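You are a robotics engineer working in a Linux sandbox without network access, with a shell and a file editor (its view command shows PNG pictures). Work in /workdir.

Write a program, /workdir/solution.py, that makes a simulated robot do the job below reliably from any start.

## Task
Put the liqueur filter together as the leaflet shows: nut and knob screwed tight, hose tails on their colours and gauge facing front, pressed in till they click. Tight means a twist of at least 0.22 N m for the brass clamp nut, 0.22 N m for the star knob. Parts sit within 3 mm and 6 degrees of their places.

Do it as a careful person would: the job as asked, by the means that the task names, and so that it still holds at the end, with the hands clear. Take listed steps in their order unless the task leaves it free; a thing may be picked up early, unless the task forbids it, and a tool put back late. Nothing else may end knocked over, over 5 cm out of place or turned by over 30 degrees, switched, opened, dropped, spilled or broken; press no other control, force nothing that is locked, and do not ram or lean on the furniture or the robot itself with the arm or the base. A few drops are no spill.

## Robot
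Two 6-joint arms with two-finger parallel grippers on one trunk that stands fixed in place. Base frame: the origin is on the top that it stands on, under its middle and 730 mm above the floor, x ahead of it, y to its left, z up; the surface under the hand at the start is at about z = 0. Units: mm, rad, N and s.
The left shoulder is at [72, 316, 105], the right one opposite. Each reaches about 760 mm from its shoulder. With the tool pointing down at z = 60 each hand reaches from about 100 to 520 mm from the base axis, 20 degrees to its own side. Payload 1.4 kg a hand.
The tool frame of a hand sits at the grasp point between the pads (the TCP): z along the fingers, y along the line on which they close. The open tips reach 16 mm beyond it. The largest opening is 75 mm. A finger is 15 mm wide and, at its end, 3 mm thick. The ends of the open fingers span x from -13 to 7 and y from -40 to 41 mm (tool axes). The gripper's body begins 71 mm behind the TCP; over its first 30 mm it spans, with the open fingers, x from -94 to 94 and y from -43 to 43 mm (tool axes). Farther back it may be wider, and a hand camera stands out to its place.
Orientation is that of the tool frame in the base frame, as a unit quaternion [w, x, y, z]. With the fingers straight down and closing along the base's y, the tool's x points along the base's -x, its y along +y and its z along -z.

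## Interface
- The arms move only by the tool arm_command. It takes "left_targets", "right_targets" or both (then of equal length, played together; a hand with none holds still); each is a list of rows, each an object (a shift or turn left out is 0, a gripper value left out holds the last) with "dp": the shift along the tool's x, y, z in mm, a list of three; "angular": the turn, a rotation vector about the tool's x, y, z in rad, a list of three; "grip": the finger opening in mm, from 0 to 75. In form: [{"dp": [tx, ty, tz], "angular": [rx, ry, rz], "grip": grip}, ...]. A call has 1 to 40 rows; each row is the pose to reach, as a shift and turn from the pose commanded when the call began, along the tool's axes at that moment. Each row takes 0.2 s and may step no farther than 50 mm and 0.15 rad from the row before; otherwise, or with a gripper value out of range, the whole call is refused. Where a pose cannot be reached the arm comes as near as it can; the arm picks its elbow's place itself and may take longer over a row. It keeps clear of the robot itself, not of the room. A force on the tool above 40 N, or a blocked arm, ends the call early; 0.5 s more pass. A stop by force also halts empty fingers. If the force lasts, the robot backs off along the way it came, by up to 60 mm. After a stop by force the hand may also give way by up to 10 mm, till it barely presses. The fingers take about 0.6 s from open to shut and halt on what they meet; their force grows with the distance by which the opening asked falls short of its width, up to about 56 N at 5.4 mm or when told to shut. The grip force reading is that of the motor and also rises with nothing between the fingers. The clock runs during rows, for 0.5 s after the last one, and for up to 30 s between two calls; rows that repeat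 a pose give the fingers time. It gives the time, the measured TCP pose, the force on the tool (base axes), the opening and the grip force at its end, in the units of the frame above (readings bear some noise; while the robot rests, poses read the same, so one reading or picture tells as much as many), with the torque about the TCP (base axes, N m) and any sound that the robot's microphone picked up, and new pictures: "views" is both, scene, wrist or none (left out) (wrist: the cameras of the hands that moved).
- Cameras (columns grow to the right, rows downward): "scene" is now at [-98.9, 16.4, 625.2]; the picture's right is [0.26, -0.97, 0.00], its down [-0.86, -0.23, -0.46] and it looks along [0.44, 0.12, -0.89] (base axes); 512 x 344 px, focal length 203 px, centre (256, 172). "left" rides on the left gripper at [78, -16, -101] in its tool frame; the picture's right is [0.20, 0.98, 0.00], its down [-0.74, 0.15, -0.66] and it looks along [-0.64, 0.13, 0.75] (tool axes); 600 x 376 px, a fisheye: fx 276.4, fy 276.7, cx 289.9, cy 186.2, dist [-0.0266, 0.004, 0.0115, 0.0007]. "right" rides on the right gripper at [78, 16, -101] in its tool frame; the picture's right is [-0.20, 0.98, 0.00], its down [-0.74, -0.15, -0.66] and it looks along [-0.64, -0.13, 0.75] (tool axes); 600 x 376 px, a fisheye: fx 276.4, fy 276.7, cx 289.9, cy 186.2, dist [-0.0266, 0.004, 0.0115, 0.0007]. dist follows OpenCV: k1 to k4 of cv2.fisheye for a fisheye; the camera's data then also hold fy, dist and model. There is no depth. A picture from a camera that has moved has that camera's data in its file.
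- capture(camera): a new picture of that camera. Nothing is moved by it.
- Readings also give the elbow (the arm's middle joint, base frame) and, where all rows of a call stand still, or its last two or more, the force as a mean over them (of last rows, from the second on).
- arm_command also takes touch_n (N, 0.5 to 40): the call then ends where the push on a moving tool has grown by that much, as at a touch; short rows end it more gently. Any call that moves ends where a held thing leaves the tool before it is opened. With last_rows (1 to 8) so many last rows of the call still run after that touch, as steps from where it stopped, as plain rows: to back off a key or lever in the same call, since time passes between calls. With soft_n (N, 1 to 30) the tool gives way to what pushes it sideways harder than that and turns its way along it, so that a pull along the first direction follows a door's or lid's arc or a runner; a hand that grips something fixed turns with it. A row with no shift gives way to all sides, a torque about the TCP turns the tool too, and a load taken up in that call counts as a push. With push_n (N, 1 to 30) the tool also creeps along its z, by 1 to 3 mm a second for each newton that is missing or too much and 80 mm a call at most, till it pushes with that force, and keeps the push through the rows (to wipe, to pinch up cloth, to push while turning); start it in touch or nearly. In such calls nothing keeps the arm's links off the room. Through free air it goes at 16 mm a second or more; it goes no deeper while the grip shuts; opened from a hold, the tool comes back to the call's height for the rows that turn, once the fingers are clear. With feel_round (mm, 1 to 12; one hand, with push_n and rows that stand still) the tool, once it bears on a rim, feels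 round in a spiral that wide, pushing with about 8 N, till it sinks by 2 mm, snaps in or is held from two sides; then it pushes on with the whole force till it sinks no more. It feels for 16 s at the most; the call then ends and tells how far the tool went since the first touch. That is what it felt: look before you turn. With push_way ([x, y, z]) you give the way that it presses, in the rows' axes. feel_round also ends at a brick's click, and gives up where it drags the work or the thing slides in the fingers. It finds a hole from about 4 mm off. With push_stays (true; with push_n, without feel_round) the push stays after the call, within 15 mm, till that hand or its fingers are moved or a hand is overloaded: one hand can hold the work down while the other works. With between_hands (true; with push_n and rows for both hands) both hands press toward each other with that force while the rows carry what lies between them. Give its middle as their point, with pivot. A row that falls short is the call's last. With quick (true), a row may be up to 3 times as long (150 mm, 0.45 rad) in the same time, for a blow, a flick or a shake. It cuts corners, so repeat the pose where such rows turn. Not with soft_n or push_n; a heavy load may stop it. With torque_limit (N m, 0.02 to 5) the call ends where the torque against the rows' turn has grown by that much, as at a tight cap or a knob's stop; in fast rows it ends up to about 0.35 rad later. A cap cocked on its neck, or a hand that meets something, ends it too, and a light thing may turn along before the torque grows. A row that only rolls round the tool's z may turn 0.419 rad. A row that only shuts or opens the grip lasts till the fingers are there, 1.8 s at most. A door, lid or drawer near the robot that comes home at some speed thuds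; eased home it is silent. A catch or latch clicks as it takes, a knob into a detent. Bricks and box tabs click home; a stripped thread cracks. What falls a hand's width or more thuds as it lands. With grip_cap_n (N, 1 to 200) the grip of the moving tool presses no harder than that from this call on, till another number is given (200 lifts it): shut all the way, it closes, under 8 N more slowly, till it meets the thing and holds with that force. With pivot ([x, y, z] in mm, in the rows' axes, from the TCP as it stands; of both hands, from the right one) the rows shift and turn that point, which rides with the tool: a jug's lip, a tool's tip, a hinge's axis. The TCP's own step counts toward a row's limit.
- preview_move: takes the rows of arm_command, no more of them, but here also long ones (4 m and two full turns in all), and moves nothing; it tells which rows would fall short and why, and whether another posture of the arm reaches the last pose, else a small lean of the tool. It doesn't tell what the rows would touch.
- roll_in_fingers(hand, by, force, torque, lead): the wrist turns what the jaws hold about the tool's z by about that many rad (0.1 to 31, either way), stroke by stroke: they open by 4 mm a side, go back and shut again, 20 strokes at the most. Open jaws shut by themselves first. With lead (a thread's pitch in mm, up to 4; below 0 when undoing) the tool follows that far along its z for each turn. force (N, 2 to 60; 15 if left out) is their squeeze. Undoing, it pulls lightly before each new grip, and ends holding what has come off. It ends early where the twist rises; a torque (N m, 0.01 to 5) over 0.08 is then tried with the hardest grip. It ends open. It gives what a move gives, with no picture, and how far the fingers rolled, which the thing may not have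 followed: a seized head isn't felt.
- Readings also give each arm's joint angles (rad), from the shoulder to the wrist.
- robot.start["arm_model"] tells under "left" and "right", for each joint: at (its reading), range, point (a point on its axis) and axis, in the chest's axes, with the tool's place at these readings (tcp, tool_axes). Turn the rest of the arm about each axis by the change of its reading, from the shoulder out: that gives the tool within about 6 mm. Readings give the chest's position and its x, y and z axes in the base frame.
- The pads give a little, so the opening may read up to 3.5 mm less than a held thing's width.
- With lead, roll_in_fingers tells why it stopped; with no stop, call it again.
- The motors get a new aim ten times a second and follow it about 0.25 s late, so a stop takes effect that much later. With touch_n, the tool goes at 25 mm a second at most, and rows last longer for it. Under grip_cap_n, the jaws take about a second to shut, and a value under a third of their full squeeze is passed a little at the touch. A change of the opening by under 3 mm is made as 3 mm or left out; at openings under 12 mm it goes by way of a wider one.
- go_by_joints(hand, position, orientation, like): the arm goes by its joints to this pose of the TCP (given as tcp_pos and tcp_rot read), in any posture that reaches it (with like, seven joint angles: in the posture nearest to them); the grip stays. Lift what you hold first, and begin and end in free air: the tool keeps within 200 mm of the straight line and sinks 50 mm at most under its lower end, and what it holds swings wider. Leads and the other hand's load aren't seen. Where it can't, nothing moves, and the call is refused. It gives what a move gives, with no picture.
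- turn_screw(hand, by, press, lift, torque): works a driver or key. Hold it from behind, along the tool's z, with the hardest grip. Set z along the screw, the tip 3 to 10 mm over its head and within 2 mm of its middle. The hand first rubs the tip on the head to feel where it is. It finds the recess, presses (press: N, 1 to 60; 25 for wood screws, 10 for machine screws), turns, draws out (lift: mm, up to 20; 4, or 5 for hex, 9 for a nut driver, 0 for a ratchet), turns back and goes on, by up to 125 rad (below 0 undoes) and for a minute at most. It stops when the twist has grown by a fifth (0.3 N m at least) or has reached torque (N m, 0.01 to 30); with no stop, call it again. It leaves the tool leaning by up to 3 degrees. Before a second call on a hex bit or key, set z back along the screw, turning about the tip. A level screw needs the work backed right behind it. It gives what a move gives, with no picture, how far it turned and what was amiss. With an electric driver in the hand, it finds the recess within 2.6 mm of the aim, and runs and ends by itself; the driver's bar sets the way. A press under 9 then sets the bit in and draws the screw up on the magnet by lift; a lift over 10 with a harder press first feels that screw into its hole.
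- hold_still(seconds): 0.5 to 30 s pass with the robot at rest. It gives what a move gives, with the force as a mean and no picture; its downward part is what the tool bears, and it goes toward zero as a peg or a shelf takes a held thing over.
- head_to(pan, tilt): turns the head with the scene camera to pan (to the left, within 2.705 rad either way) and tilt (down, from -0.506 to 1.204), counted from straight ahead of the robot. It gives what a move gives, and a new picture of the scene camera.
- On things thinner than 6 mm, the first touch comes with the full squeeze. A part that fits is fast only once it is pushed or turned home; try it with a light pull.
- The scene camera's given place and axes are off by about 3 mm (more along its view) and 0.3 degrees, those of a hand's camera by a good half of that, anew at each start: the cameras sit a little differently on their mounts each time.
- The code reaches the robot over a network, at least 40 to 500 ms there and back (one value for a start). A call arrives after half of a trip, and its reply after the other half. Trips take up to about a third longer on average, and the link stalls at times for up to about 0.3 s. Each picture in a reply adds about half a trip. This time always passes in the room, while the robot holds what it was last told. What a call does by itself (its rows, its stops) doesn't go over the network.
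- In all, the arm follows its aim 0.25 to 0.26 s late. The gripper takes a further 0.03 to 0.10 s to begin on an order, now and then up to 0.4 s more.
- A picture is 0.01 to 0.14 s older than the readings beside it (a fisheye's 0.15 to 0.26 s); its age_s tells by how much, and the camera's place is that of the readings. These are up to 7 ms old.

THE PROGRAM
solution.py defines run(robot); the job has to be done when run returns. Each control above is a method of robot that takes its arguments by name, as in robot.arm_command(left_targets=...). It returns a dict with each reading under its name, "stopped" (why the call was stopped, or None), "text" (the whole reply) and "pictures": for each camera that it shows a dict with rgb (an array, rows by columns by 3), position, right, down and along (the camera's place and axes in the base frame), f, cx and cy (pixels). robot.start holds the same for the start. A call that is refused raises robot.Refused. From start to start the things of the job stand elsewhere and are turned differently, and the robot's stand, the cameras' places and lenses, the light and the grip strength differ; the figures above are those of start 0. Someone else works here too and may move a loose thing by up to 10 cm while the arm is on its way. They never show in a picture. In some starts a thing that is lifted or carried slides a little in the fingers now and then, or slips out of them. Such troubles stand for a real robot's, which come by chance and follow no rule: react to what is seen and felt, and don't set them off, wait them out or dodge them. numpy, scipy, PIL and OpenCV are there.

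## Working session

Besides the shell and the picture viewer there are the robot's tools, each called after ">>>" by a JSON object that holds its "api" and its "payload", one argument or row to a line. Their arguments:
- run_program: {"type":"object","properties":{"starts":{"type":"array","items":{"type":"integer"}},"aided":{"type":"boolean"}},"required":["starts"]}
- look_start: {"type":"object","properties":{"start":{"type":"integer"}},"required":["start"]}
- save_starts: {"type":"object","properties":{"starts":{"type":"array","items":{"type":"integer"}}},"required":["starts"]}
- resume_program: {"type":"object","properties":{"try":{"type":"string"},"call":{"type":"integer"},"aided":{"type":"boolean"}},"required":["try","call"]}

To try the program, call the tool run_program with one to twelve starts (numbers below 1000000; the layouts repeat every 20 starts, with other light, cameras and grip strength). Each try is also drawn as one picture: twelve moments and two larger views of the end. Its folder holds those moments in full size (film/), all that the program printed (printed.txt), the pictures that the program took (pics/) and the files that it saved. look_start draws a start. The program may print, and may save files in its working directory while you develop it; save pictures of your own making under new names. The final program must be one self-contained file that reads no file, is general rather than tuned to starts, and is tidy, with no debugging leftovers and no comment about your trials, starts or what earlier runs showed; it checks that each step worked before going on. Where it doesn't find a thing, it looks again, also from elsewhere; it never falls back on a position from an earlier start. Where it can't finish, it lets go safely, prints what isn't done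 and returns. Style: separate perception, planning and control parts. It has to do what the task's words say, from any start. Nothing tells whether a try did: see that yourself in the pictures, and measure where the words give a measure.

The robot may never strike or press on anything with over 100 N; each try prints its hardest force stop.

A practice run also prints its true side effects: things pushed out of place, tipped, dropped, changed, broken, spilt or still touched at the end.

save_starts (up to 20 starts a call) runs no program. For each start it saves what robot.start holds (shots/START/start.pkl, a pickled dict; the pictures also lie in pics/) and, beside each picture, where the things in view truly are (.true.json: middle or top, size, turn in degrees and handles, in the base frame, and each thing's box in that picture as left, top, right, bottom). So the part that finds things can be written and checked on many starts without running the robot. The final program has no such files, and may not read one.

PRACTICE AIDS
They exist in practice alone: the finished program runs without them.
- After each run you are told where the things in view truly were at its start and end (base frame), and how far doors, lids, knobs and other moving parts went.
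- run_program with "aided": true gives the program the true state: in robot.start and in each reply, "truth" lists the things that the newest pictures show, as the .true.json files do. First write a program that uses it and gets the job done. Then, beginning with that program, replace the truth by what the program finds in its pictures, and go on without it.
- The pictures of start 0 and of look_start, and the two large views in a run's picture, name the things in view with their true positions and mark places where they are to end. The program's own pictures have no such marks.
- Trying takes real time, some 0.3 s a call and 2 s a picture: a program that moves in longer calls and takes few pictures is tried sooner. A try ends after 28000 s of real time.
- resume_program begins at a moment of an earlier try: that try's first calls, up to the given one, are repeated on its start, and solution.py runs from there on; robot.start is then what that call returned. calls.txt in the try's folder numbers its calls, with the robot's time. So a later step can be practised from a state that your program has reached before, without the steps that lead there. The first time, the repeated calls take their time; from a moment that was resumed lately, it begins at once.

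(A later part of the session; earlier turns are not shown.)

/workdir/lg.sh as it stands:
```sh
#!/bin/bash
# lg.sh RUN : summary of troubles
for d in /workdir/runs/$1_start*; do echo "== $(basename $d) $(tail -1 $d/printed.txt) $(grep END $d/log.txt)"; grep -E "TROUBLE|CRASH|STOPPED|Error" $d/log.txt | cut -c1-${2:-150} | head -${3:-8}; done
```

>>> {"api": "run_program", "payload": {
  "starts": [201,202,203,206,208,210],
  "aided": true
}}

```text
start 201: the program ran to its end; ended at 1151 s after 345 calls; force stops 0; side effects: none; picture: runs/043_start201/film.png
truly, at the start (base frame, mm): filter base middle [295.0, 116.0, 81.0], turned 175.0 degrees; drain disc middle [372.0, 546.0, 13.0], turned 85.0 degrees; filter pad middle [297.0, 552.0, 18.0], turned 85.0 degrees; drain disc middle [364.0, 456.0, 13.0], turned 85.0 degrees; filter pad middle [289.0, 463.0, 18.0], turned 85.0 degrees; drain disc middle [352.0, 290.0, 5.0], turned 2.0 degrees; filter pad middle [281.0, 373.0, 18.0], turned 85.0 degrees; drain disc middle [28.0, 486.0, 5.0], turned -7.0 degrees; bowl seal middle [328.0, -78.0, 19.0], turned 92.0 degrees; filter bowl middle [397.0, -180.0, 60.0], turned -4.0 degrees; brass clamp nut middle [214.0, 469.0, 15.0], turned 85.0 degrees; star knob middle [206.0, 380.0, 21.0], turned 85.0 degrees; blue hose tail middle [212.0, -75.0, 33.0], turned -88.0 degrees; yellow hose tail middle [215.0, -145.0, 33.0], turned -88.0 degrees; pressure gauge middle [217.0, -215.0, 44.0], turned -88.0 degrees; disc board middle [289.0, 463.0, 11.0], turned -95.0 degrees
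truly, at the end (base frame, mm): filter base middle [240.0, 95.0, 81.0], turned 177.0 degrees; drain disc middle [240.0, 96.0, 71.0], turned 6.0 degrees; filter pad middle [240.0, 96.0, 78.0], turned -11.0 degrees; drain disc middle [239.0, 95.0, 57.0], turned 6.0 degrees; filter pad middle [239.0, 95.0, 64.0], turned 9.0 degrees; drain disc middle [240.0, 96.0, 85.0], turned -75.0 degrees; filter pad middle [240.0, 95.0, 92.0], turned 17.0 degrees; drain disc middle [240.0, 95.0, 99.0], turned -165.0 degrees; bowl seal middle [240.0, 95.0, 43.0], turned 53.0 degrees; filter bowl middle [302.0, -362.0, 52.0], turned -25.0 degrees; brass clamp nut middle [240.0, 95.0, 111.0], turned -34.0 degrees; star knob middle [207.0, 380.0, 21.0], turned 85.0 degrees; blue hose tail middle [212.0, -75.0, 33.0], turned -88.0 degrees; yellow hose tail middle [215.0, -145.0, 33.0], turned -88.0 degrees; pressure gauge middle [217.0, -215.0, 44.0], turned -88.0 degrees; disc board middle [290.0, 463.0, 11.0], turned -95.0 degrees
FAILED put on the bowl cpu 170

start 202: the program ran to its end; ended at 1472 s after 451 calls; force stops 0; side effects: none; picture: runs/043_start202/film.png
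truly, at the start (base frame, mm): filter base middle [307.0, -180.0, 81.0], turned -17.0 degrees; drain disc middle [363.0, 241.0, 13.0], turned 6.0 degrees; filter pad middle [288.0, 204.0, 18.0], turned 88.0 degrees; drain disc middle [360.0, 112.0, 13.0], turned 88.0 degrees; filter pad middle [285.0, 114.0, 18.0], turned 88.0 degrees; drain disc middle [358.0, 22.0, 13.0], turned 88.0 degrees; filter pad middle [283.0, 24.0, 18.0], turned 88.0 degrees; drain disc middle [37.0, 121.0, 5.0], turned -44.0 degrees; bowl seal middle [335.0, -371.0, 19.0], turned 87.0 degrees; filter bowl middle [404.0, -522.0, 60.0], turned 90.0 degrees; brass clamp nut middle [210.0, 116.0, 15.0], turned 88.0 degrees; star knob middle [208.0, 26.0, 21.0], turned 88.0 degrees; blue hose tail middle [221.0, -359.0, 33.0], turned -93.0 degrees; yellow hose tail middle [218.0, -429.0, 33.0], turned -93.0 degrees; pressure gauge middle [214.0, -499.0, 44.0], turned -93.0 degrees; lemon print tea towel middle [530.0, 253.0, 18.0], its own corners [[622.0, 272.0, 1.0], [492.0, 364.0, 1.0], [471.0, 112.0, 1.0], [669.0, 241.0, 1.0]], 31% lying open
truly, at the end (base frame, mm): filter base middle [307.0, -180.0, 81.0], turned -17.0 degrees; drain disc middle [306.0, -180.0, 85.0], turned -54.0 degrees; drain disc middle [307.0, -180.0, 71.0], turned 32.0 degrees; drain disc middle [307.0, -180.0, 57.0], turned 70.0 degrees; drain disc middle [308.0, -181.0, 99.0], turned -48.0 degrees; bowl seal middle [307.0, -180.0, 43.0], turned 152.0 degrees; filter bowl middle [130.0, -88.0, 52.0], turned -163.0 degrees; brass clamp nut middle [307.0, -180.0, 111.0], turned 22.0 degrees; star knob middle [208.0, 26.0, 21.0], turned 88.0 degrees; blue hose tail middle [221.0, -359.0, 33.0], turned -93.0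 degrees; yellow hose tail middle [218.0, -429.0, 33.0], turned -93.0 degrees; pressure gauge middle [215.0, -499.0, 44.0], turned -93.0 degrees; bowl board middle [303.0, -433.0, 10.0], turned -93.0 degrees; folded blue t-shirt middle [284.0, 678.0, 52.0], turned -90.0 degrees; folded blue t-shirt middle [285.0, 673.0, 31.0], turned -89.0 degrees; folded blue t-shirt middle [283.0, 680.0, 10.0], turned -91.0 degrees
FAILED put on the bowl cpu 190

start 203: the program ran to its end; ended at 1118 s after 324 calls; force stops 0; side effects: none; picture: runs/043_start203/film.png
truly, at the start (base frame, mm): filter base middle [292.0, 146.0, 81.0], turned 26.0 degrees; drain disc middle [367.0, 547.0, 13.0], turned 88.0 degrees; filter pad middle [292.0, 549.0, 18.0], turned 88.0 degrees; drain disc middle [364.0, 457.0, 13.0], turned 88.0 degrees; filter pad middle [289.0, 459.0, 18.0], turned 88.0 degrees; drain disc middle [362.0, 367.0, 13.0], turned 88.0 degrees; filter pad middle [287.0, 369.0, 18.0], turned 88.0 degrees; drain disc middle [21.0, 518.0, 5.0], turned 153.0 degrees; bowl seal middle [318.0, -55.0, 19.0], turned 95.0 degrees; filter bowl middle [414.0, -189.0, 60.0], turned 26.0 degrees; brass clamp nut middle [214.0, 461.0, 15.0], turned 88.0 degrees; star knob middle [196.0, 349.0, 21.0], turned 5.0 degrees; blue hose tail middle [192.0, -12.0, 20.0], turned -155.0 degrees; yellow hose tail middle [210.0, -128.0, 33.0], turned -85.0 degrees; pressure gauge middle [216.0, -197.0, 44.0], turned -85.0 degrees; disc board middle [289.0, 459.0, 11.0], turned -92.0 degrees
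truly, at the end (base frame, mm): filter base middle [292.0, 146.0, 81.0], turned 26.0 degrees; drain disc middle [292.0, 146.0, 85.0], turned 25.0 degrees; filter pad middle [293.0, 146.0, 92.0], turned 4.0 degrees; drain disc middle [293.0, 146.0, 71.0], turned 23.0 degrees; filter pad middle [291.0, 146.0, 64.0], turned 41.0 degrees; drain disc middle [293.0, 146.0, 57.0], turned 32.0 degrees; drain disc middle [293.0, 146.0, 99.0], turned -6.0 degrees; bowl seal middle [292.0, 146.0, 43.0], turned 40.0 degrees; filter bowl middle [303.0, -363.0, 52.0], turned 38.0 degrees; brass clamp nut middle [292.0, 146.0, 111.0], turned -8.0 degrees; star knob middle [197.0, 349.0, 21.0], turned 5.0 degrees; blue hose tail middle [193.0, -15.0, 20.0], turned -67.0 degrees; yellow hose tail middle [210.0, -128.0, 33.0], turned -85.0 degrees; pressure gauge middle [216.0, -197.0, 44.0], turned -85.0 degrees; disc board middle [290.0, 459.0, 11.0], turned -92.0 degrees; bowl board middle [294.0, -120.0, 10.0], turned -85.0 degrees
FAILED put on the bowl cpu 136

start 206: the program ran to its end; ended at 1131 s after 333 calls; force stops 0; side effects: none; picture: runs/043_start206/film.png
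truly, at the start (base frame, mm): filter base middle [304.0, 140.0, 81.0], turned -164.0 degrees; drain disc middle [351.0, 529.0, 13.0], turned 90.0 degrees; filter pad middle [276.0, 529.0, 18.0], turned 90.0 degrees; drain disc middle [351.0, 439.0, 13.0], turned 90.0 degrees; filter pad middle [276.0, 439.0, 18.0], turned 90.0 degrees; drain disc middle [379.0, 329.0, 13.0], turned -138.0 degrees; filter pad middle [276.0, 349.0, 18.0], turned 90.0 degrees; drain disc middle [-1.0, 478.0, 5.0], turned -41.0 degrees; bowl seal middle [333.0, -69.0, 19.0], turned 90.0 degrees; filter bowl middle [387.0, -249.0, 60.0], turned -129.0 degrees; brass clamp nut middle [201.0, 428.0, 15.0], turned 45.0 degrees; star knob middle [201.0, 349.0, 21.0], turned 90.0 degrees; blue hose tail middle [201.0, -11.0, 20.0], turned 170.0 degrees; yellow hose tail middle [218.0, -131.0, 33.0], turned -90.0 degrees; pressure gauge middle [218.0, -201.0, 44.0], turned -90.0 degrees; disc board middle [276.0, 439.0, 11.0], turned -90.0 degrees
truly, at the end (base frame, mm): filter base middle [304.0, 140.0, 81.0], turned -164.0 degrees; drain disc middle [305.0, 140.0, 99.0], turned 32.0 degrees; drain disc middle [305.0, 140.0, 71.0], turned 34.0 degrees; drain disc middle [304.0, 140.0, 85.0], turned -173.0 degrees; bowl seal middle [304.0, 140.0, 43.0], turned 120.0 degrees; filter bowl middle [304.0, 140.0, 97.0], turned -34.0 degrees; brass clamp nut middle [304.0, 140.0, 111.0], turned -69.0 degrees; star knob middle [112.0, -56.0, 13.0], turned -50.0 degrees; blue hose tail middle [200.0, -14.0, 20.0], turned -102.0 degrees; yellow hose tail middle [218.0, -131.0, 33.0], turned -90.0 degrees; pressure gauge middle [218.0, -201.0, 44.0], turned -90.0 degrees; disc board middle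 [276.0, 439.0, 11.0], turned -90.0 degrees; bowl board middle [303.0, -131.0, 10.0], turned -90.0 degrees; lemon print tea towel middle [530.0, 553.0, 18.0], its own corners [[622.0, 572.0, 1.0], [492.0, 664.0, 1.0], [471.0, 412.0, 1.0], [669.0, 541.0, 1.0]], 31% lying open
FAILED start the star knob cpu 161

start 208: the program ran to its end; ended at 1669 s after 460 calls; force stops 0; side effects: none; picture: runs/043_start208/film.png
truly, at the start (base frame, mm): filter base middle [340.0, -209.0, 81.0], turned 3.0 degrees; drain disc middle [405.0, 234.0, 13.0], turned -83.0 degrees; filter pad middle [322.0, 201.0, 18.0], turned 89.0 degrees; drain disc middle [403.0, 113.0, 13.0], turned -66.0 degrees; filter pad middle [319.0, 111.0, 18.0], turned 89.0 degrees; drain disc middle [392.0, 19.0, 13.0], turned 89.0 degrees; filter pad middle [317.0, 21.0, 18.0], turned 89.0 degrees; drain disc middle [86.0, 149.0, 5.0], turned 27.0 degrees; bowl seal middle [368.0, -418.0, 19.0], turned 89.0 degrees; filter bowl middle [437.0, -527.0, 60.0], turned -176.0 degrees; brass clamp nut middle [244.0, 112.0, 15.0], turned 89.0 degrees; star knob middle [224.0, 8.0, 21.0], turned -33.0 degrees; blue hose tail middle [250.0, -345.0, 13.0], turned 19.0 degrees; yellow hose tail middle [252.0, -479.0, 33.0], turned -91.0 degrees; pressure gauge middle [251.0, -549.0, 44.0], turned -91.0 degrees; bowl board middle [337.0, -480.0, 10.0], turned -91.0 degrees
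truly, at the end (base frame, mm): filter base middle [295.0, -146.0, 81.0], turned 2.0 degrees; drain disc middle [294.0, -145.0, 99.0], turned -34.0 degrees; bowl seal middle [295.0, -146.0, 42.0], turned 165.0 degrees; filter bowl middle [296.0, -145.0, 97.0], turned -99.0 degrees; brass clamp nut middle [295.0, -146.0, 111.0], turned 47.0 degrees; star knob middle [295.0, -146.0, 163.0], turned -41.0 degrees; blue hose tail middle [216.0, -173.0, 53.0], turned -136.0 degrees; yellow hose tail middle [375.0, -167.0, 53.0], turned 1.0 degrees; pressure gauge middle [214.0, -121.0, 64.0], turned 3.0 degrees; bowl board middle [338.0, -480.0, 10.0], turned -91.0 degrees; folded blue t-shirt middle [334.0, 628.0, 52.0], turned -90.0 degrees; folded blue t-shirt middle [335.0, 623.0, 31.0], turned -89.0 degrees; folded blue t-shirt middle [333.0, 630.0, 10.0], turned -91.0 degrees; terracotta tile middle [140.0, 638.0, 5.0], turned -90.0 degrees; disc board middle [319.0, 111.0, 11.0], turned -91.0 degrees
done cpu 148

start 210: the program ran to its end; ended at 1395 s after 451 calls; force stops 0; side effects: none; picture: runs/043_start210/film.png
truly, at the start (base frame, mm): filter base middle [358.0, -4.0, 81.0], turned -10.0 degrees; drain disc middle [408.0, 381.0, 13.0], turned 86.0 degrees; filter pad middle [334.0, 387.0, 18.0], turned 86.0 degrees; drain disc middle [402.0, 291.0, 13.0], turned 86.0 degrees; filter pad middle [327.0, 297.0, 18.0], turned 86.0 degrees; drain disc middle [395.0, 202.0, 13.0], turned 86.0 degrees; filter pad middle [321.0, 207.0, 18.0], turned 86.0 degrees; drain disc middle [203.0, 421.0, 9.0], turned 55.0 degrees; bowl seal middle [372.0, -188.0, 19.0], turned 89.0 degrees; filter bowl middle [473.0, -295.0, 60.0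], turned 94.0 degrees; brass clamp nut middle [252.0, 302.0, 15.0], turned 86.0 degrees; star knob middle [240.0, 188.0, 21.0], turned -158.0 degrees; blue hose tail middle [257.0, -179.0, 33.0], turned -91.0 degrees; yellow hose tail middle [256.0, -249.0, 33.0], turned -91.0 degrees; pressure gauge middle [255.0, -319.0, 44.0], turned -91.0 degrees; disc board middle [327.0, 297.0, 11.0], turned -94.0 degrees
truly, at the end (base frame, mm): filter base middle [202.0, 49.0, 81.0], turned -13.0 degrees; drain disc middle [408.0, 381.0, 13.0], turned 86.0 degrees; drain disc middle [202.0, 49.0, 85.0], turned 27.0 degrees; filter pad middle [160.0, 345.0, 2.0], turned -67.0 degrees; drain disc middle [202.0, 50.0, 71.0], turned 41.0 degrees; bowl seal middle [203.0, 49.0, 43.0], turned 88.0 degrees; filter bowl middle [473.0, -295.0, 60.0], turned 94.0 degrees; brass clamp nut middle [252.0, 302.0, 15.0], turned 86.0 degrees; star knob middle [240.0, 188.0, 21.0], turned -158.0 degrees; blue hose tail middle [257.0, -179.0, 33.0], turned -91.0 degrees; yellow hose tail middle [256.0, -249.0, 33.0], turned -91.0 degrees; pressure gauge middle [255.0, -319.0, 44.0], turned -91.0 degrees; bowl board middle [341.0, -250.0, 10.0], turned -91.0 degrees; disc board middle [327.0, 297.0, 11.0], turned -94.0 degrees; folded blue t-shirt middle [334.0, 828.0, 52.0], turned -90.0 degrees; lemon print tea towel middle [580.0, 403.0, 18.0], its own corners [[672.0, 422.0, 1.0], [542.0, 514.0, 1.0], [521.0, 262.0, 1.0], [719.0, 391.0, 1.0]], 31% lying open
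FAILED stack filter pad 3 cpu 155
```

```bash
cd /workdir && ./lg.sh 043 170 14
```

```text
== 043_start201 FAILED put on the bowl cpu 170  1132 END t=1131.7
  267 TROUBLE stack drain disc 1 the fingers missed the drain disc
  452 TROUBLE stack filter pad 2 the left arm was stopped on its way
  526 TROUBLE stack drain disc 3 the fingers missed the drain disc
  655 TROUBLE stack drain disc 4 the camera does not find the drain disc
 1019 TROUBLE put on the bowl the base is not where it was
 1033 TROUBLE put on the bowl the base is not where it was
 1054 TROUBLE put on the bowl the base is not where it was
 1067 TROUBLE put on the bowl the base is not where it was
 1080 TROUBLE put on the bowl the base is not where it was
 1093 TROUBLE put on the bowl the base is not where it was
 1107 TROUBLE put on the bowl the base is not where it was
 1119 TROUBLE put on the bowl the base is not where it was
 1132 TROUBLE put on the bowl the base is not where it was
== 043_start202 FAILED put on the bowl cpu 190  1448 END t=1447.5
  262 TROUBLE stack drain disc 1 a straight move is out of reach
  415 TROUBLE stack drain disc 2 the camera does not find the drain disc
  447 TROUBLE stack drain disc 2 a straight move is out of reach
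  617 TROUBLE stack drain disc 3 a straight move is out of reach
  784 TROUBLE stack drain disc 4 the fingers missed the drain disc
  818 TROUBLE stack drain disc 4 the fingers missed the drain disc
  855 TROUBLE stack drain disc 4 the fingers missed the drain disc
  893 TROUBLE stack drain disc 4 the fingers missed the drain disc
 1333 TROUBLE put on the bowl the bowl did not come up with the hand
 1346 TROUBLE put on the bowl the base is not where it was
 1361 TROUBLE put on the bowl the base is not where it was
 1375 TROUBLE put on the bowl the base is not where it was
 1390 TROUBLE put on the bowl the base is not where it was
 1404 TROUBLE put on the bowl the base is not where it was
== 043_start203 FAILED put on the bowl cpu 136  1094 END t=1093.7
  107 TROUBLE lay in the seal something has moved the seal
  196 TROUBLE stack drain disc 1 the fingers missed the drain disc
  314 STOPPED stopped in row 28 (left hand): the held thing left the tool; the commanded pose is now the measured one
  936 TROUBLE put on the bowl the bowl did not come up with the hand
  948 TROUBLE put on the bowl the base is not where it was
  963 TROUBLE put on the bowl the base is not where it was
  976 TROUBLE put on the bowl the base is not where it was
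  996 TROUBLE put on the bowl the base is not where it was
 1007 TROUBLE put on the bowl the base is not where it was
 1069 TROUBLE put on the bowl the base is not where it was
 1082 TROUBLE put on the bowl the base is not where it was
 1094 TROUBLE put on the bowl the base is not where it was
== 043_start206 FAILED start the star knob cpu 161  1100 END t=1100.0
  856 TROUBLE put on the bowl the base is not where it was
  868 TROUBLE put on the bowl the base is not where it was
  980 TROUBLE start the star knob the base is not where it was
  997 TROUBLE start the star knob the filter's base is nowhere to be seen
 1011 TROUBLE start the star knob the filter's base is nowhere to be seen
 1026 TROUBLE start the star knob the filter's base is nowhere to be seen
 1040 TROUBLE start the star knob the filter's base is nowhere to be seen
 1055 TROUBLE start the star knob the filter's base is nowhere to be seen
 1070 TROUBLE start the star knob the filter's base is nowhere to be seen
 1085 TROUBLE start the star knob the filter's base is nowhere to be seen
 1100 TROUBLE start the star knob the filter's base is nowhere to be seen
== 043_start208 done cpu 148  1665 END t=1664.7
  491 TROUBLE stack drain disc 3 a straight move is out of reach
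 1558 TROUBLE press in the blue tail the base is not where it was
== 043_start210 FAILED stack filter pad 3 cpu 155  1391 END t=1390.7
  300 STOPPED stopped in row 5 (left hand): the held thing left the tool; the commanded pose is now the measured one
  301 TROUBLE stack filter pad 1 the left arm was stopped on its way
  734 TROUBLE stack filter pad 3 the filter pad is nowhere to be seen
  815 TROUBLE stack filter pad 3 the filter pad is nowhere to be seen
  897 TROUBLE stack filter pad 3 the filter pad is nowhere to be seen
  979 TROUBLE stack filter pad 3 the filter pad is nowhere to be seen
 1061 TROUBLE stack filter pad 3 the filter pad is nowhere to be seen
 1143 TROUBLE stack filter pad 3 the filter pad is nowhere to be seen
 1225 TROUBLE stack filter pad 3 the filter pad is nowhere to be seen
 1307 TROUBLE stack filter pad 3 the filter pad is nowhere to be seen
 1391 TROUBLE stack filter pad 3 the filter pad is nowhere to be seen
```

```bash
cd /workdir && for s in 201 202 203 206; do echo == $s; awk '/STEP 12/{f=1} f' runs/043_start$s/log.txt | grep -v " rate " | head -24 | cut -c1-150; done
```

```text
== 201
  989 STEP 12 put on the bowl t=989.0
  989 plan bowl [ 396.8 -180.2   56.5] right 1.35 (35, 95) 52 direct
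  997 see bowl 0.71 0.64 0.90 [-2.   2.6  3.6  0.5  0.2 -0. ] #140
 1005 see bowl 0.71 0.65 0.89 [ 0.6 -0.2 -0.1 -0.  -0.   0. ] #141
 1010 at [ 0.9  0.7  0.5 -0.1  0.1  0.1]
 1012 width 27.50 26.70
 1014 load 0.67 0.74 [-0.1  0.2  0.4  0.  -0.2 -0. ] #142
 1019 load 0.52 0.74 [-0.9  0.3  1.2 -0.2  0.2  0.1] #143
 1019 base 0.51 0.10 [ 1.5 -0.7  0.4 -0.   0.2  0.7] #144
 1019 TROUBLE put on the bowl the base is not where it was
 1026 located 0.68 [239.1  93.7  -0.1] 176.90
 1033 load 0.55 0.74 [-1.1 -1.4  1.1  0.6 -0.3 -0.4] #145
 1033 base 0.45 0.10 [ 2.  -1.8  0.4 -0.3  0.4 -2.1] #146
 1033 TROUBLE put on the bowl the base is not where it was
 1040 located 0.69 [239.1  93.7  -0.1] 176.91
 1046 load 0.56 0.74 [ 0.4 -0.1  0.   0.1  0.2 -0.1] #147
 1046 base 0.61 0.12 [2.6 0.7 0.9 0.  0.1 1.1] #148
 1050 load 0.58 0.74 [-0.2 -0.1 -0.2  0.  -0.2 -0. ] #149
 1050 base 0.59 0.14 [-1.  -0.9  0.4  0.1  0.1 -0.1] #150
 1050 off [-0.1 -6.4 -5.5 -1.3  0.7 -0.1]
 1054 load 0.60 0.74 [-0.7  0.3  0.5 -0.1 -0.3  0.1] #151
 1054 base 0.57 0.09 [-0.2 -0.   0.5 -0.   0.1  0.6] #152
 1054 TROUBLE put on the bowl the base is not where it was
 1061 located 0.68 [239.1  93.7  -0.1] 176.89
== 202
 1314 STEP 12 put on the bowl t=1314.2
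 1314 plan bowl [ 406.4 -525.5   58.2] right 2.01 (35, 95) 52 direct
 1320 see bowl 0.60 0.43 0.88 [ 1.3  1.3  3.1  0.1 -0.4  0. ] #187
 1325 see bowl 0.62 0.48 0.89 [ 0.1  0.1  0.3 -0.  -0.1 -0. ] #188
 1330 at [-0.2 -0.4  0.1 -0.1  0.   0.1]
 1331 width 27.50 29.60
 1333 load 0.43 0.73 [-0.2 -1.   0.4  0.6  0.  -0.4] #189
 1333 TROUBLE put on the bowl the bowl did not come up with the hand
 1339 located 0.68 [ 307.1 -185.2    0.1] -17.22
 1346 load 0.63 0.73 [ 2.9  0.5 -0.7 -0.1 -0.2  0.1] #190
 1346 base 0.70 0.10 [ 3.7 -0.1 -1.2 -0.1  0.3 -0.5] #191
 1346 TROUBLE put on the bowl the base is not where it was
 1353 located 0.68 [ 307.1 -185.2    0.1] -17.24
 1361 load 0.64 0.74 [ 0.2 -0.1  0.6  0.  -0.1 -0. ] #192
 1361 base 0.70 0.09 [ 3.3 -0.7 -0.5 -0.1  0.4 -0.6] #193
 1361 TROUBLE put on the bowl the base is not where it was
 1368 located 0.68 [ 307.  -185.2    0.1] -17.24
 1375 load 0.65 0.73 [ 0.2  0.1 -0.2 -0.   0.2  0. ] #194
 1375 base 0.70 0.09 [ 3.5 -0.8 -0.9 -0.1  0.3 -0.5] #195
 1375 TROUBLE put on the bowl the base is not where it was
 1383 located 0.68 [ 307.1 -185.2    0.1] -17.25
 1390 load 0.66 0.73 [ 0.1  0.1 -0.1 -0.1 -0.   0. ] #196
 1390 base 0.74 0.08 [ 3.6 -0.4 -0.7 -0.1  0.3 -0.6] #197
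 1390 TROUBLE put on the bowl the base is not where it was
== 203
  912 STEP 12 put on the bowl t=912.0
  912 plan bowl [ 417.8 -184.9   50.8] right 0.74 (42, 95) 52 direct
  920 see bowl 0.64 0.52 0.86 [ 1.9 -0.3  4.3 -0.2 -0.2 -0. ] #134
  928 see bowl 0.62 0.48 0.84 [-1.3 -0.6  0.9 -0.3 -0.1 -0. ] #135
  932 at [-0.8 -0.1 -0.3  0.1 -0.1 -0.1]
  935 width 27.00 27.70
  936 load 0.40 0.71 [ 4.1 -1.3 -2.8  0.2  0.6 -0.2] #136
  936 TROUBLE put on the bowl the bowl did not come up with the hand
  941 located 0.67 [288.7 147.5  -0. ] 26.01
  948 load 0.49 0.71 [ 1.8 -0.8 -0.3  0.   0.3 -0. ] #137
  948 base 0.33 0.06 [-5.6 -2.7 -1.6 -0.1 -0.   4.4] #138
  948 TROUBLE put on the bowl the base is not where it was
  956 located 0.67 [288.7 147.5  -0. ] 26.01
  963 load 0.51 0.71 [ 0.2 -0.2 -0.3  0.3 -0.3 -0.3] #139
  963 base 0.29 0.06 [-6.3  1.1 -1.2 -0.  -0.1  2.4] #140
  963 TROUBLE put on the bowl the base is not where it was
  970 located 0.66 [288.7 147.5  -0. ] 26.00
  976 load 0.50 0.71 [ 0.9 -0.4 -1.1  0.1  0.2 -0.1] #141
  976 base 0.37 0.07 [-4.3  1.8 -0.4 -0.   0.3  1. ] #142
  976 TROUBLE put on the bowl the base is not where it was
  984 located 0.66 [288.7 147.5  -0. ] 26.00
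  991 load 0.57 0.71 [ 1.4  2.3 -1.6 -0.5  0.3  0.5] #143
  991 base 0.47 0.11 [ 3.   3.3 -0.1  0.1  0.   0.9] #144
  996 load 0.55 0.71 [-1.1  0.6  1.2 -0.3 -0.3  0.3] #145
== 206
  822 STEP 12 put on the bowl t=821.6
  822 plan bowl [ 390.  -252.4   57.8] right 2.49 (42, 95) 52 direct
  829 see bowl 0.67 0.57 0.87 [ 3.2  2.9 -2.2  0.2 -0.1  0. ] #129
  838 see bowl 0.66 0.55 0.86 [-1.6  0.2  0.9 -0.1  0.1  0. ] #130
  842 at [-0.6 -0.3  0.5 -0.2 -0.1  0. ]
  844 width 27.30 26.10
  846 load 0.51 0.71 [ 1.1  0.  -1.3  0.2  0.2 -0.2] #131
  852 load 0.56 0.72 [ 0.2 -1.  -0.4 -0.  -0.3  0. ] #132
  852 base 0.83 0.10 [0.  0.6 0.2 0.2 0.1 0.4] #133
  856 load 0.57 0.71 [-0.3 -0.   0.3 -0.  -0.   0. ] #134
  856 base 0.73 0.07 [ 1.8  4.4 -0.  -0.1  0.2 -0.5] #135
  856 TROUBLE put on the bowl the base is not where it was
  862 located 0.63 [306.9 140.2   0. ] -163.77
  868 load 0.63 0.75 [-14.2  -0.   11.2   0.3 -10.8  -0.4] #136
  868 base 0.76 0.06 [ 1.7  2.6  0.  -0.  -0.1 -0.1] #137
  868 TROUBLE put on the bowl the base is not where it was
  874 located 0.63 [306.9 140.2   0. ] -163.75
  881 load 0.60 0.75 [ 0.6 -0.6 -0.1  0.   0.6  0. ] #138
  897    TRUE let go bowl [ 1.3  1.8 -3.6] tilt 0 yaw 120 [0.0, 105.0]
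  897 see bowl 0.67 0.57 0.90 [ 0.4 -0.  -1.3 -0.7  0.1 -0. ] #139
  897 plan bowl [110.2 103.9  54.3] left 3.13 (35, 95) 52 direct
  905 see bowl 0.72 0.68 0.88 [-0.5 -4.2 -0.5 -0.3 -0.  -0. ] #140
  910 see bowl 0.71 0.66 0.88 [ 0.5 -0.2  0.  -0.   0.1 -0. ] #141
  915 at [ 0.1 -0.  -0.6  0.2 -0.2 -0. ]
```

```bash
cd /workdir && python3 show.py 043s201:143,144,152+043s202:189,191+043s203:136,138+043s206:135,136 3 500 190; awk '/STEP 13/{f=1} f' runs/043_start206/log.txt | grep -v " rate " | head -16 | cut -c1-150
```

```text
  958 STEP 13 start the star knob t=957.7
  958 plan star knob [198.2 346.1  22. ] left 0.28 (20, 14) 60 direct
  962 see star knob 0.81 0.88 1.00 [ 1.5 -1.9 -0.5  0.   0.  -0.8] #159
  967 see star knob 0.81 0.91 1.00 [ 0.1  0.5  0.1  0.1 -0.1  0.5] #160
  972 at [ 0.4  0.1  0.9  0.   0.  -0.3]
  973 width 38.90 27.30
  975 load 0.85 0.89 [-0.1 -0.1 -0.3  0.  -0.1 -0. ] #161
  980 load 0.74 0.89 [-0.   0.  -0.  -0.3 -0.3 -0.1] #162
  980 base 0.89 0.10 [ 0.8  0.2 -0.6 -0.3  0.1  0.1] #163
  980 TROUBLE start the star knob the base is not where it was
  997 TROUBLE start the star knob the filter's base is nowhere to be seen
 1011 TROUBLE start the star knob the filter's base is nowhere to be seen
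 1026 TROUBLE start the star knob the filter's base is nowhere to be seen
 1040 TROUBLE start the star knob the filter's base is nowhere to be seen
 1055 TROUBLE start the star knob the filter's base is nowhere to be seen
 1070 TROUBLE start the star knob the filter's base is nowhere to be seen
```

View /workdir/v/a.png

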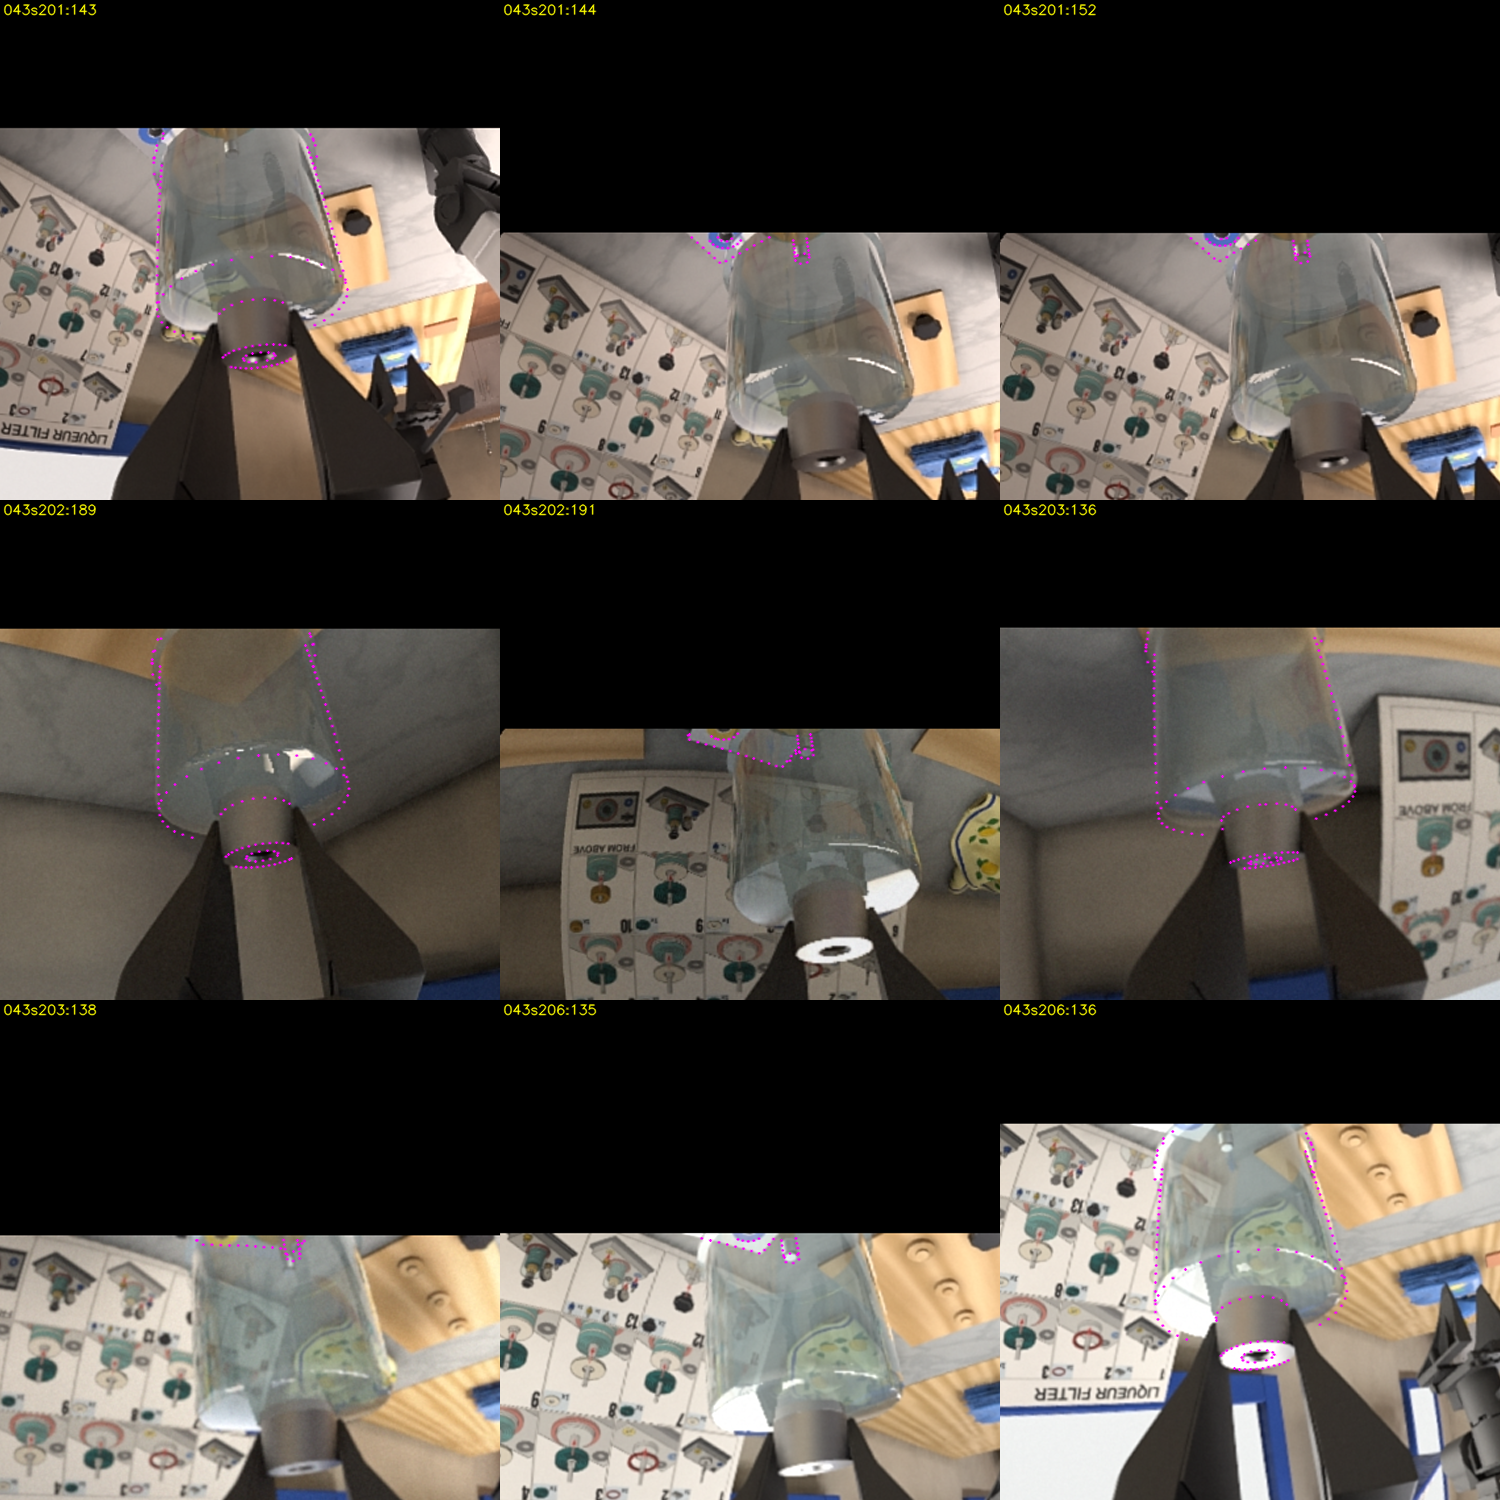

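```bash
cd /workdir && for s in 201 202 203 208; do echo == $s; grep -v " rate " runs/043_start$s/log.txt | grep -B6 -E "TROUBLE stack" | grep -vE "^--|STEP|seated|located|found|TRUE" | cut -c1-130; done | head -90
```

```text
== 201
  250 plan drain disc [353.5 291.7   3.6] left 0.80 (35, 8.5) 75 direct
  255 see drain disc 0.91 0.88 1.00 [ 0.4 -1.9  1.   0.  -0.   0. ] #34
  260 see drain disc 0.90 0.85 1.00 [-0.6 -0.2  0.5  0.   0.   0. ] #35
  264 at [ 7.2  1.4  6.5  0.6 -2.2  0.1]
  264 width 75.10 0.00
  267 TROUBLE stack drain disc 1 the fingers missed the drain disc
  445 base 0.70 0.56 [-0.7  0.1  1.5 -0.5  0.4  0. ] #69
  445 plan filter pad [282.4 374.8  16.8] left 0.33 (28, 3) 75 direct
  452 short None ['left hand out of reach, approached as far as the arm can']
  452 TROUBLE stack filter pad 2 the left arm was stopped on its way
  509 plan drain disc [352.3 291.8   4.7] left 0.23 (20, 8.5) 75 direct
  514 see drain disc 0.93 0.91 1.00 [ 1.  -0.8 -1.1  0.   0.1 -0. ] #82
  519 see drain disc 0.91 0.86 1.00 [-0.3 -0.5  0.7  0.1  0.1 -0. ] #83
  524 at [-3.   2.7  6.5  0.6  0.2  0.7]
  524 width 74.90 0.10
  526 TROUBLE stack drain disc 3 the fingers missed the drain disc
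  647 base 0.78 0.55 [-0.1  0.1  0.8 -0.3  0.1 -0.1] #110
  647 plan drain disc [ 28.4 489.4   7.5] left 0.67 (20, 8.5) 75 direct
  655 see drain disc 0.00 0.11 1.00 [ 5.9 -9.   1.7  0.  -0.   0. ] #112
  655 TROUBLE stack drain disc 4 the camera does not find the drain disc
== 202
  249 see drain disc 0.92 0.91 1.00 [-0.9 -0.3 -0.1  0.   0.1 -0. ] #43
  254 at [ 0.3 -1.  -1.  -0.2  0.1 -0.2]
  256 width 53.40 26.60
  257 load 0.77 0.82 [-0.7  0.   0.6  0.1 -0.1 -0.1] #44
  262 load 0.77 0.82 [-0.   0.  -0.2  0.1 -0.3 -0.1] #45
  262 base 0.73 0.48 [-0.1 -4.7  2.1 -0.3  0.4 -0.3] #46
  262 TROUBLE stack drain disc 1 a straight move is out of reach
  402 base 0.72 0.61 [-0.8  0.1  0.6  0.2  0.1 -0. ] #69
  402 plan drain disc [319.9 449.7   4.2] left 0.42 (35, 8.5) 75 direct
  411 see drain disc 0.95 0.92 1.00 [ 0.7 -0.5  0.5 -0.1 -0.1 -0. ] #71
  415 see drain disc 0.00 0.19 1.00 [ 3.5  0.8  2.3 -0.1  0.   0. ] #72
  415 TROUBLE stack drain disc 2 the camera does not find the drain disc
  433 see drain disc 0.87 0.85 1.00 [-1.   0.7  0.8 -0.  -0.2  0. ] #76
  438 at [ 0.9  0.2 -1.   0.  -0.2 -0.1]
  440 width 52.60 28.40
  442 load 0.77 0.83 [ 0.6 -0.1 -0.7  0.1  0.7 -0. ] #77
  447 load 0.78 0.82 [-0.4  0.   0.5  0.1 -0.2 -0.1] #78
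  447 base 0.69 0.34 [-0.4 -3.9  0.9 -0.4  0.4 -0.4] #79
  447 TROUBLE stack drain disc 2 a straight move is out of reach
  603 see drain disc 0.92 0.91 1.00 [-0.6  0.1 -0.1  0.   0.1  0. ] #107
  608 at [ 0.6  0.2 -1.1 -0.1 -0.1 -0.3]
  609 width 52.60 28.50
  611 load 0.73 0.82 [-0.   0.   0.3 -0.   0.2  0. ] #108
  617 load 0.77 0.82 [ 0.2  0.  -0.5  0.1 -0.3 -0. ] #109
  617 base 0.73 0.32 [-0.4 -3.3  2.  -0.5  0.4 -0. ] #110
  617 TROUBLE stack drain disc 3 a straight move is out of reach
  766 plan drain disc [ 37.3 120.6   7.6] left 4.19 (42, 8.5) 66.60 direct
  777 see drain disc 0.96 0.96 1.00 [-1.7 -2.7  0.7 -0.2  0.2  0. ] #141
  780 see drain disc 0.92 0.96 1.00 [ 0.5 -0.6  0.1  0.   0.  -0. ] #142
  782 at [-20.2  10.   22.7   0.3   0.4   0. ]
  782 width 66.40 0.10
  784 TROUBLE stack drain disc 4 the fingers missed the drain disc
  804 plan drain disc [ 38.1 119.4   7.6] left 6.63 (42, 8.5) 66.60 direct
  811 see drain disc 0.95 0.96 1.00 [-2.5 -1.4  0.9 -0.1  0.2  0. ] #145
  813 see drain disc 0.92 0.95 1.00 [ 0.1 -0.5  0.  -0.   0.1 -0. ] #146
  815 at [-20.   10.7  23.2   0.1   0.2  -0.1]
  815 width 65.90 0.10
  818 TROUBLE stack drain disc 4 the fingers missed the drain disc
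  838 plan drain disc [ 36.5 119.9   7.5] left 9.19 (42, 8.5) 66.60 direct
  847 see drain disc 0.96 0.97 1.00 [-0.5 -2.2  1.  -0.2  0.   0. ] #149
  851 see drain disc 0.92 0.96 1.00 [-0.7  0.3 -0.1  0.1  0.2 -0. ] #150
  853 at [-15.5   8.1  21.1   0.7   0.    0.1]
  853 width 65.90 0.10
  855 TROUBLE stack drain disc 4 the fingers missed the drain disc
  876 plan drain disc [ 38.  119.2   7.3] left 11.64 (42, 8.5) 66.60 direct
  884 see drain disc 0.94 0.95 1.00 [-2.1 -1.8  1.8 -0.1  0.1 -0. ] #153
  889 see drain disc 0.91 0.96 1.00 [-0.8  0.5 -0.7  0.1  0.2 -0. ] #154
  890 at [-15.    7.8  20.9   0.6  -0.1   0. ]
  890 width 65.90 0.00
  893 TROUBLE stack drain disc 4 the fingers missed the drain disc
== 203
  176 plan drain disc [ 21.5 522.6   5.1] left 0.83 (-30, 8.5) 75 direct
  184 see drain disc 0.84 0.85 1.00 [ 0.1 -0.6  1.  -6.6  5.5  0. ] #37
  188 see drain disc 0.78 0.86 1.00 [ 0.7  0.9  0.6 -4.1  2.3  0.1] #38
  194 at [ 4.7  5.  11.5  1.6  0.1 -0.8]
  194 width 74.70 0.10
  196 TROUBLE stack drain disc 1 the fingers missed the drain disc
== 208
  487 load 0.86 0.82 [-0.   0.  -0.1 -0.1 -0.1  0.1] #91
  487 base 0.72 0.36 [-0.5 -0.3  2.7 -0.4  0.6 -0. ] #92
  487 off [ 0.6  1.6 -6.8  1.   0.1  0. ]
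  491 load 0.88 0.82 [ 0. -0. -0. -0.  0.  0.] #93
  491 base 0.75 0.36 [ 2.1 -2.3  7.6 -0.9  0.4 -0. ] #94
  491 off [-2.4  3.3 -1.6  0.3  0.5  0. ]
  491 TROUBLE stack drain disc 3 a straight move is out of reach
```

```bash
cd /workdir && awk '/STEP 4/{f=1} f' runs/043_start210/log.txt | grep -vE "base |load |off |down " | head -50 | cut -c1-140
```

```text
  275 STEP 4 stack filter pad 1 t=274.8
  275 plan filter pad [329.5 298.9  16.1] left 0.70 (35, 3) 75 direct
  280 see filter pad 0.86 0.87 1.00 [ 0.9  0.3  1.4 -0.   0.1 -0. ] #50
  285 see filter pad 0.84 0.88 1.00 [ 0.4 -0.   0.1  0.  -0.  -0. ] #51
  290 at [-1.5 -0.  -1.  -0.1  0.1  0.4]
  292 width 57.40 7.20
  300 STOPPED stopped in row 5 (left hand): the held thing left the tool; the commanded pose is now the measured one
  301 short stopped in row 5 (left hand): the held thing left the tool; the commanded pose is now the measured one []
  301 TROUBLE stack filter pad 1 the left arm was stopped on its way
  307 located 0.81 [205.6  47.6  -0. ] -12.83
  315 seated -0.06 0.63 0.88 [-2.3  1.3 -1.4  0.3  0.4 -0.2] #54
  315 seated 0.00 0.64 0.83 [-0.6  4.1 -1.6  0.3  0.2 -0.4] #56
  315 hanging [((0.0), ([ 11.6,  -2.2, 105. ])), ((0.0), ([ 10.7,   7.9, 112.8])), ((0.0), ([ 15.1,   7.6, 101.9])), ((0.0), ([ 12.1,   1.5,
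  320 found filter pad []
  356 found filter pad []
  370 found filter pad []
  403 rate filter pad [159.6 349.    6.6] 3 0.00 0
  403 found filter pad []
  415 found filter pad []
  415 plan filter pad [336.7 390.2  15.9] left 0.70 (35, 3) 75 direct
  423 see filter pad 0.89 0.91 1.00 [ 0.2  0.3  2.   0.   0.1 -0. ] #59
  427 see filter pad 0.84 0.86 1.00 [ 0.5  0.5 -0.6 -0.  -0.  -0. ] #60
  432 at [-2.  -0.5  0.  -0.1  0.1 -0.1]
  435 width 53.30 6.00
  460    TRUE lined filter pad [ -0.2   1.  170. ] tilt 1 yaw 22 [168.0, 173.0]
  486    TRUE let go filter pad [-0.2  1.  64. ] tilt 0 yaw 22 [62.0, 66.0]
  486 seated 0.90 0.77 1.00 [-0.4 -0.1 -0.4 -0.1  0.1  0.1] #75
  486 STEP 5 stack drain disc 2 t=486.2
  486 plan drain disc [397.2 203.2  11.1] left 0.43 (28, 8.5) 75 direct
  491 see drain disc 0.92 0.94 1.00 [ 1.  -0.8  1.  -0.1  0.2 -0. ] #76
  495 see drain disc 0.92 0.94 1.00 [-0.1  0.7  0.1  0.1  0.1 -0. ] #77
  500 at [ 0.1  0.7 -1.  -0.1 -0.  -0.2]
  502 width 55.90 27.20
  513    TRUE lined drain disc [ -0.2   1.  174. ] tilt 0 yaw 56 [169.0, 180.0]
  539    TRUE let go drain disc [ 0.  0. 71.] tilt 0 yaw 56 [66.0, 76.0]
  539 seated 0.93 0.77 0.97 [-0.2  0.1 -0.1 -0.1  0.2  0. ] #86
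  539 STEP 6 stack filter pad 2 t=539.2
  539 plan filter pad [322.  209.6  17.4] right 0.33 (28, 3) 75 direct
  550 see filter pad 0.88 0.83 1.00 [2.3 0.5 3.3 0.1 0.  0. ] #87
  554 see filter pad 0.88 0.86 1.00 [ 1.1 -0.3  0.4  0.1 -0.  -0. ] #88
  559 at [-1.8 -0.2  2.6 -0.1  0.4 -0. ]
  561 width 53.00 9.80
  576    TRUE lined filter pad [  0.7   1.2 173. ] tilt 0 yaw 111 [171.0, 175.0]
  602    TRUE let go filter pad [-0.2  1.  78. ] tilt 0 yaw 111 [76.0, 80.0]
  602 seated 0.97 0.77 0.89 [-0.6  0.4  0.3  0.2 -0.  -0.1] #99
  602 STEP 7 stack drain disc 3 t=602.0
  602 plan drain disc [403.7 293.1  11.2] left 0.20 (20, 8.5) 75 direct
  611 see drain disc 0.95 0.97 1.00 [ 1.2  0.8 -0.1 -0.   0.2 -0. ] #100
  616 see drain disc 0.93 0.93 1.00 [-0.4 -1.   0.9  0.   0.1 -0. ] #101
  621 at [-0.1 -1.5 -1.3 -0.1 -0.  -0.1]
```

```bash
cd /workdir && python3 show.py 043s201:35,83,112+043s202:71,72,142+043s203:37,38+043s210:58 3 450 150; grep -E " 7[789][0-9]\.[0-9] " runs/043_start202/trace.txt | cut -c1-330; grep -E " 45[0-3]\.[0-9] " runs/043_start201/trace.txt | cut -c1-400
```

```text
222 770.8 arm_ r n14  -> p[ 220.1 -465.7  204.5] w68.3 g0 F[ 2.  -0.5  1.4] T[0.0, 0.02, -0.03]  
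223 775.3 arm_ l n19  -> p[-12.1 134.5 134.7] w66.4 g0 F[ 1.  -1.1  0.2] T[0.07, 0.05, -0.02]  
224 777.4 arm_ l n8  -> p[ 13.1 157.7  63.2] w66.4 g0 F[ 0.  -0.5  1.2] T[0.0, -0.04, 0.03]  
225 778.9 arm_ l n19  -> p[ 22.8 148.5  43.9] w66.4 g0 F[-4.1 -0.4  1.2] T[0.07, 0.04, 0.03]  {'left hand out of reach, approached as far as the arm can': "row 4 (row 4: the arm would meet the robot's body; short by 4.0 mm and 0.0 rad)"}
226 779.7 go_b l n0  -> p[ 23.1 148.9  43.8] w66.4 g0 F[-0.6 -0.2 -0.1] T[-0.02, 0.02, 0.07]  
227 780.9 arm_ l n23  -> p[ 26.6 144.2  41.2] w66.4 g0 F[-0.9  0.6  0.6] T[-0.01, 0.0, 0.01]  {'left hand out of reach, approached as far as the arm can': "row 3 (row 3: the arm would meet the robot's body; short by 8.0 mm and 0.035 rad)"}
228 781.7 go_b l n0  -> p[ 26.4 144.3  41.3] w66.4 g0 F[0.6 0.7 1.3] T[-0.01, -0.01, 0.02]  
229 782.4 arm_ l n1  -> p[ 26.4 144.3  41.3] w66.4 g0 F[0.  0.7 0.8] T[0.0, 0.01, -0.03]  
230 784.4 arm_ l n7  -> p[  2.7 158.6  76. ] w66.4 g0 F[ 1.5  0.7 -1.8] T[-0.06, 0.02, -0.05]  
231 788.9 arm_ l n19  -> p[216.5 453.5 202.2] w66.4 g0 F[ 0.2 -1.3 -2.5] T[0.04, 0.01, 0.09]  
233 797.2 arm_ l n25  -> p[ 51.9 130.4 315.6] w75.0 g0 F[ 1.4 -0.5 -0.4] T[-0.02, 0.06, -0.06]  
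234 799.6 arm_ l n9  -> p[ 14.4 169.6 168.2] w75.0 g0 F[ 0.3 -0.8  0.6] T[-0.03, -0.03, 0.02]  
77 290.9 arm_ l n21  -> p[357.4 452.3  23. ] w75.1 g0 F[-1.  -0.2  0.1] T[0.03, 0.03, -0.05]  
79 294.5 arm_ l n6  -> p[357.5 451.8  47.9] w56.2 g27 F[ 0.5 -0.2 -1.7] T[0.0, -0.01, 0.01]  
80 296.2 arm_ l n4  -> p[357.7 451.8  77.5] w56.2 g27 F[-0.8  0.1 -2.2] T[0.01, -0.01, 0.01]  
92 342.9 arm_ l n19  -> p[268.4 451.4  46.9] w75.1 g0 F[ 0.   0.1 -0.8] T[0.0, 0.01, 0.0]  
122 450.7 arm_ l n7  -> p[246.8 365.3  85.3] w75.1 g0 F[0.4 1.2 1. ] T[0.01, 0.04, 0.0]  {'left hand out of reach, approached as far as the arm can': "row 6 (row 6: the arm would meet the robot's body; short by 5.0 mm and 0.0 rad)"}
123 451.6 go_b l n0  -> p[246.6 365.6  85.5] w75.1 g0 F[-0.5 -0.2  0.1] T[0.0, 0.02, 0.0]  
124 453.6 arm_ l n7  -> p[209.7 466.6 201.1] w75.1 g0 F[-1.3 -2.  -1.9] T[0.04, -0.03, -0.03]  
180 654.7 arm_ l n32  -> p[ 38.9 452.3  79.8] w74.5 g0 F[1.4 0.8 1.3] T[-0.06, -0.01, 0.0]  
```

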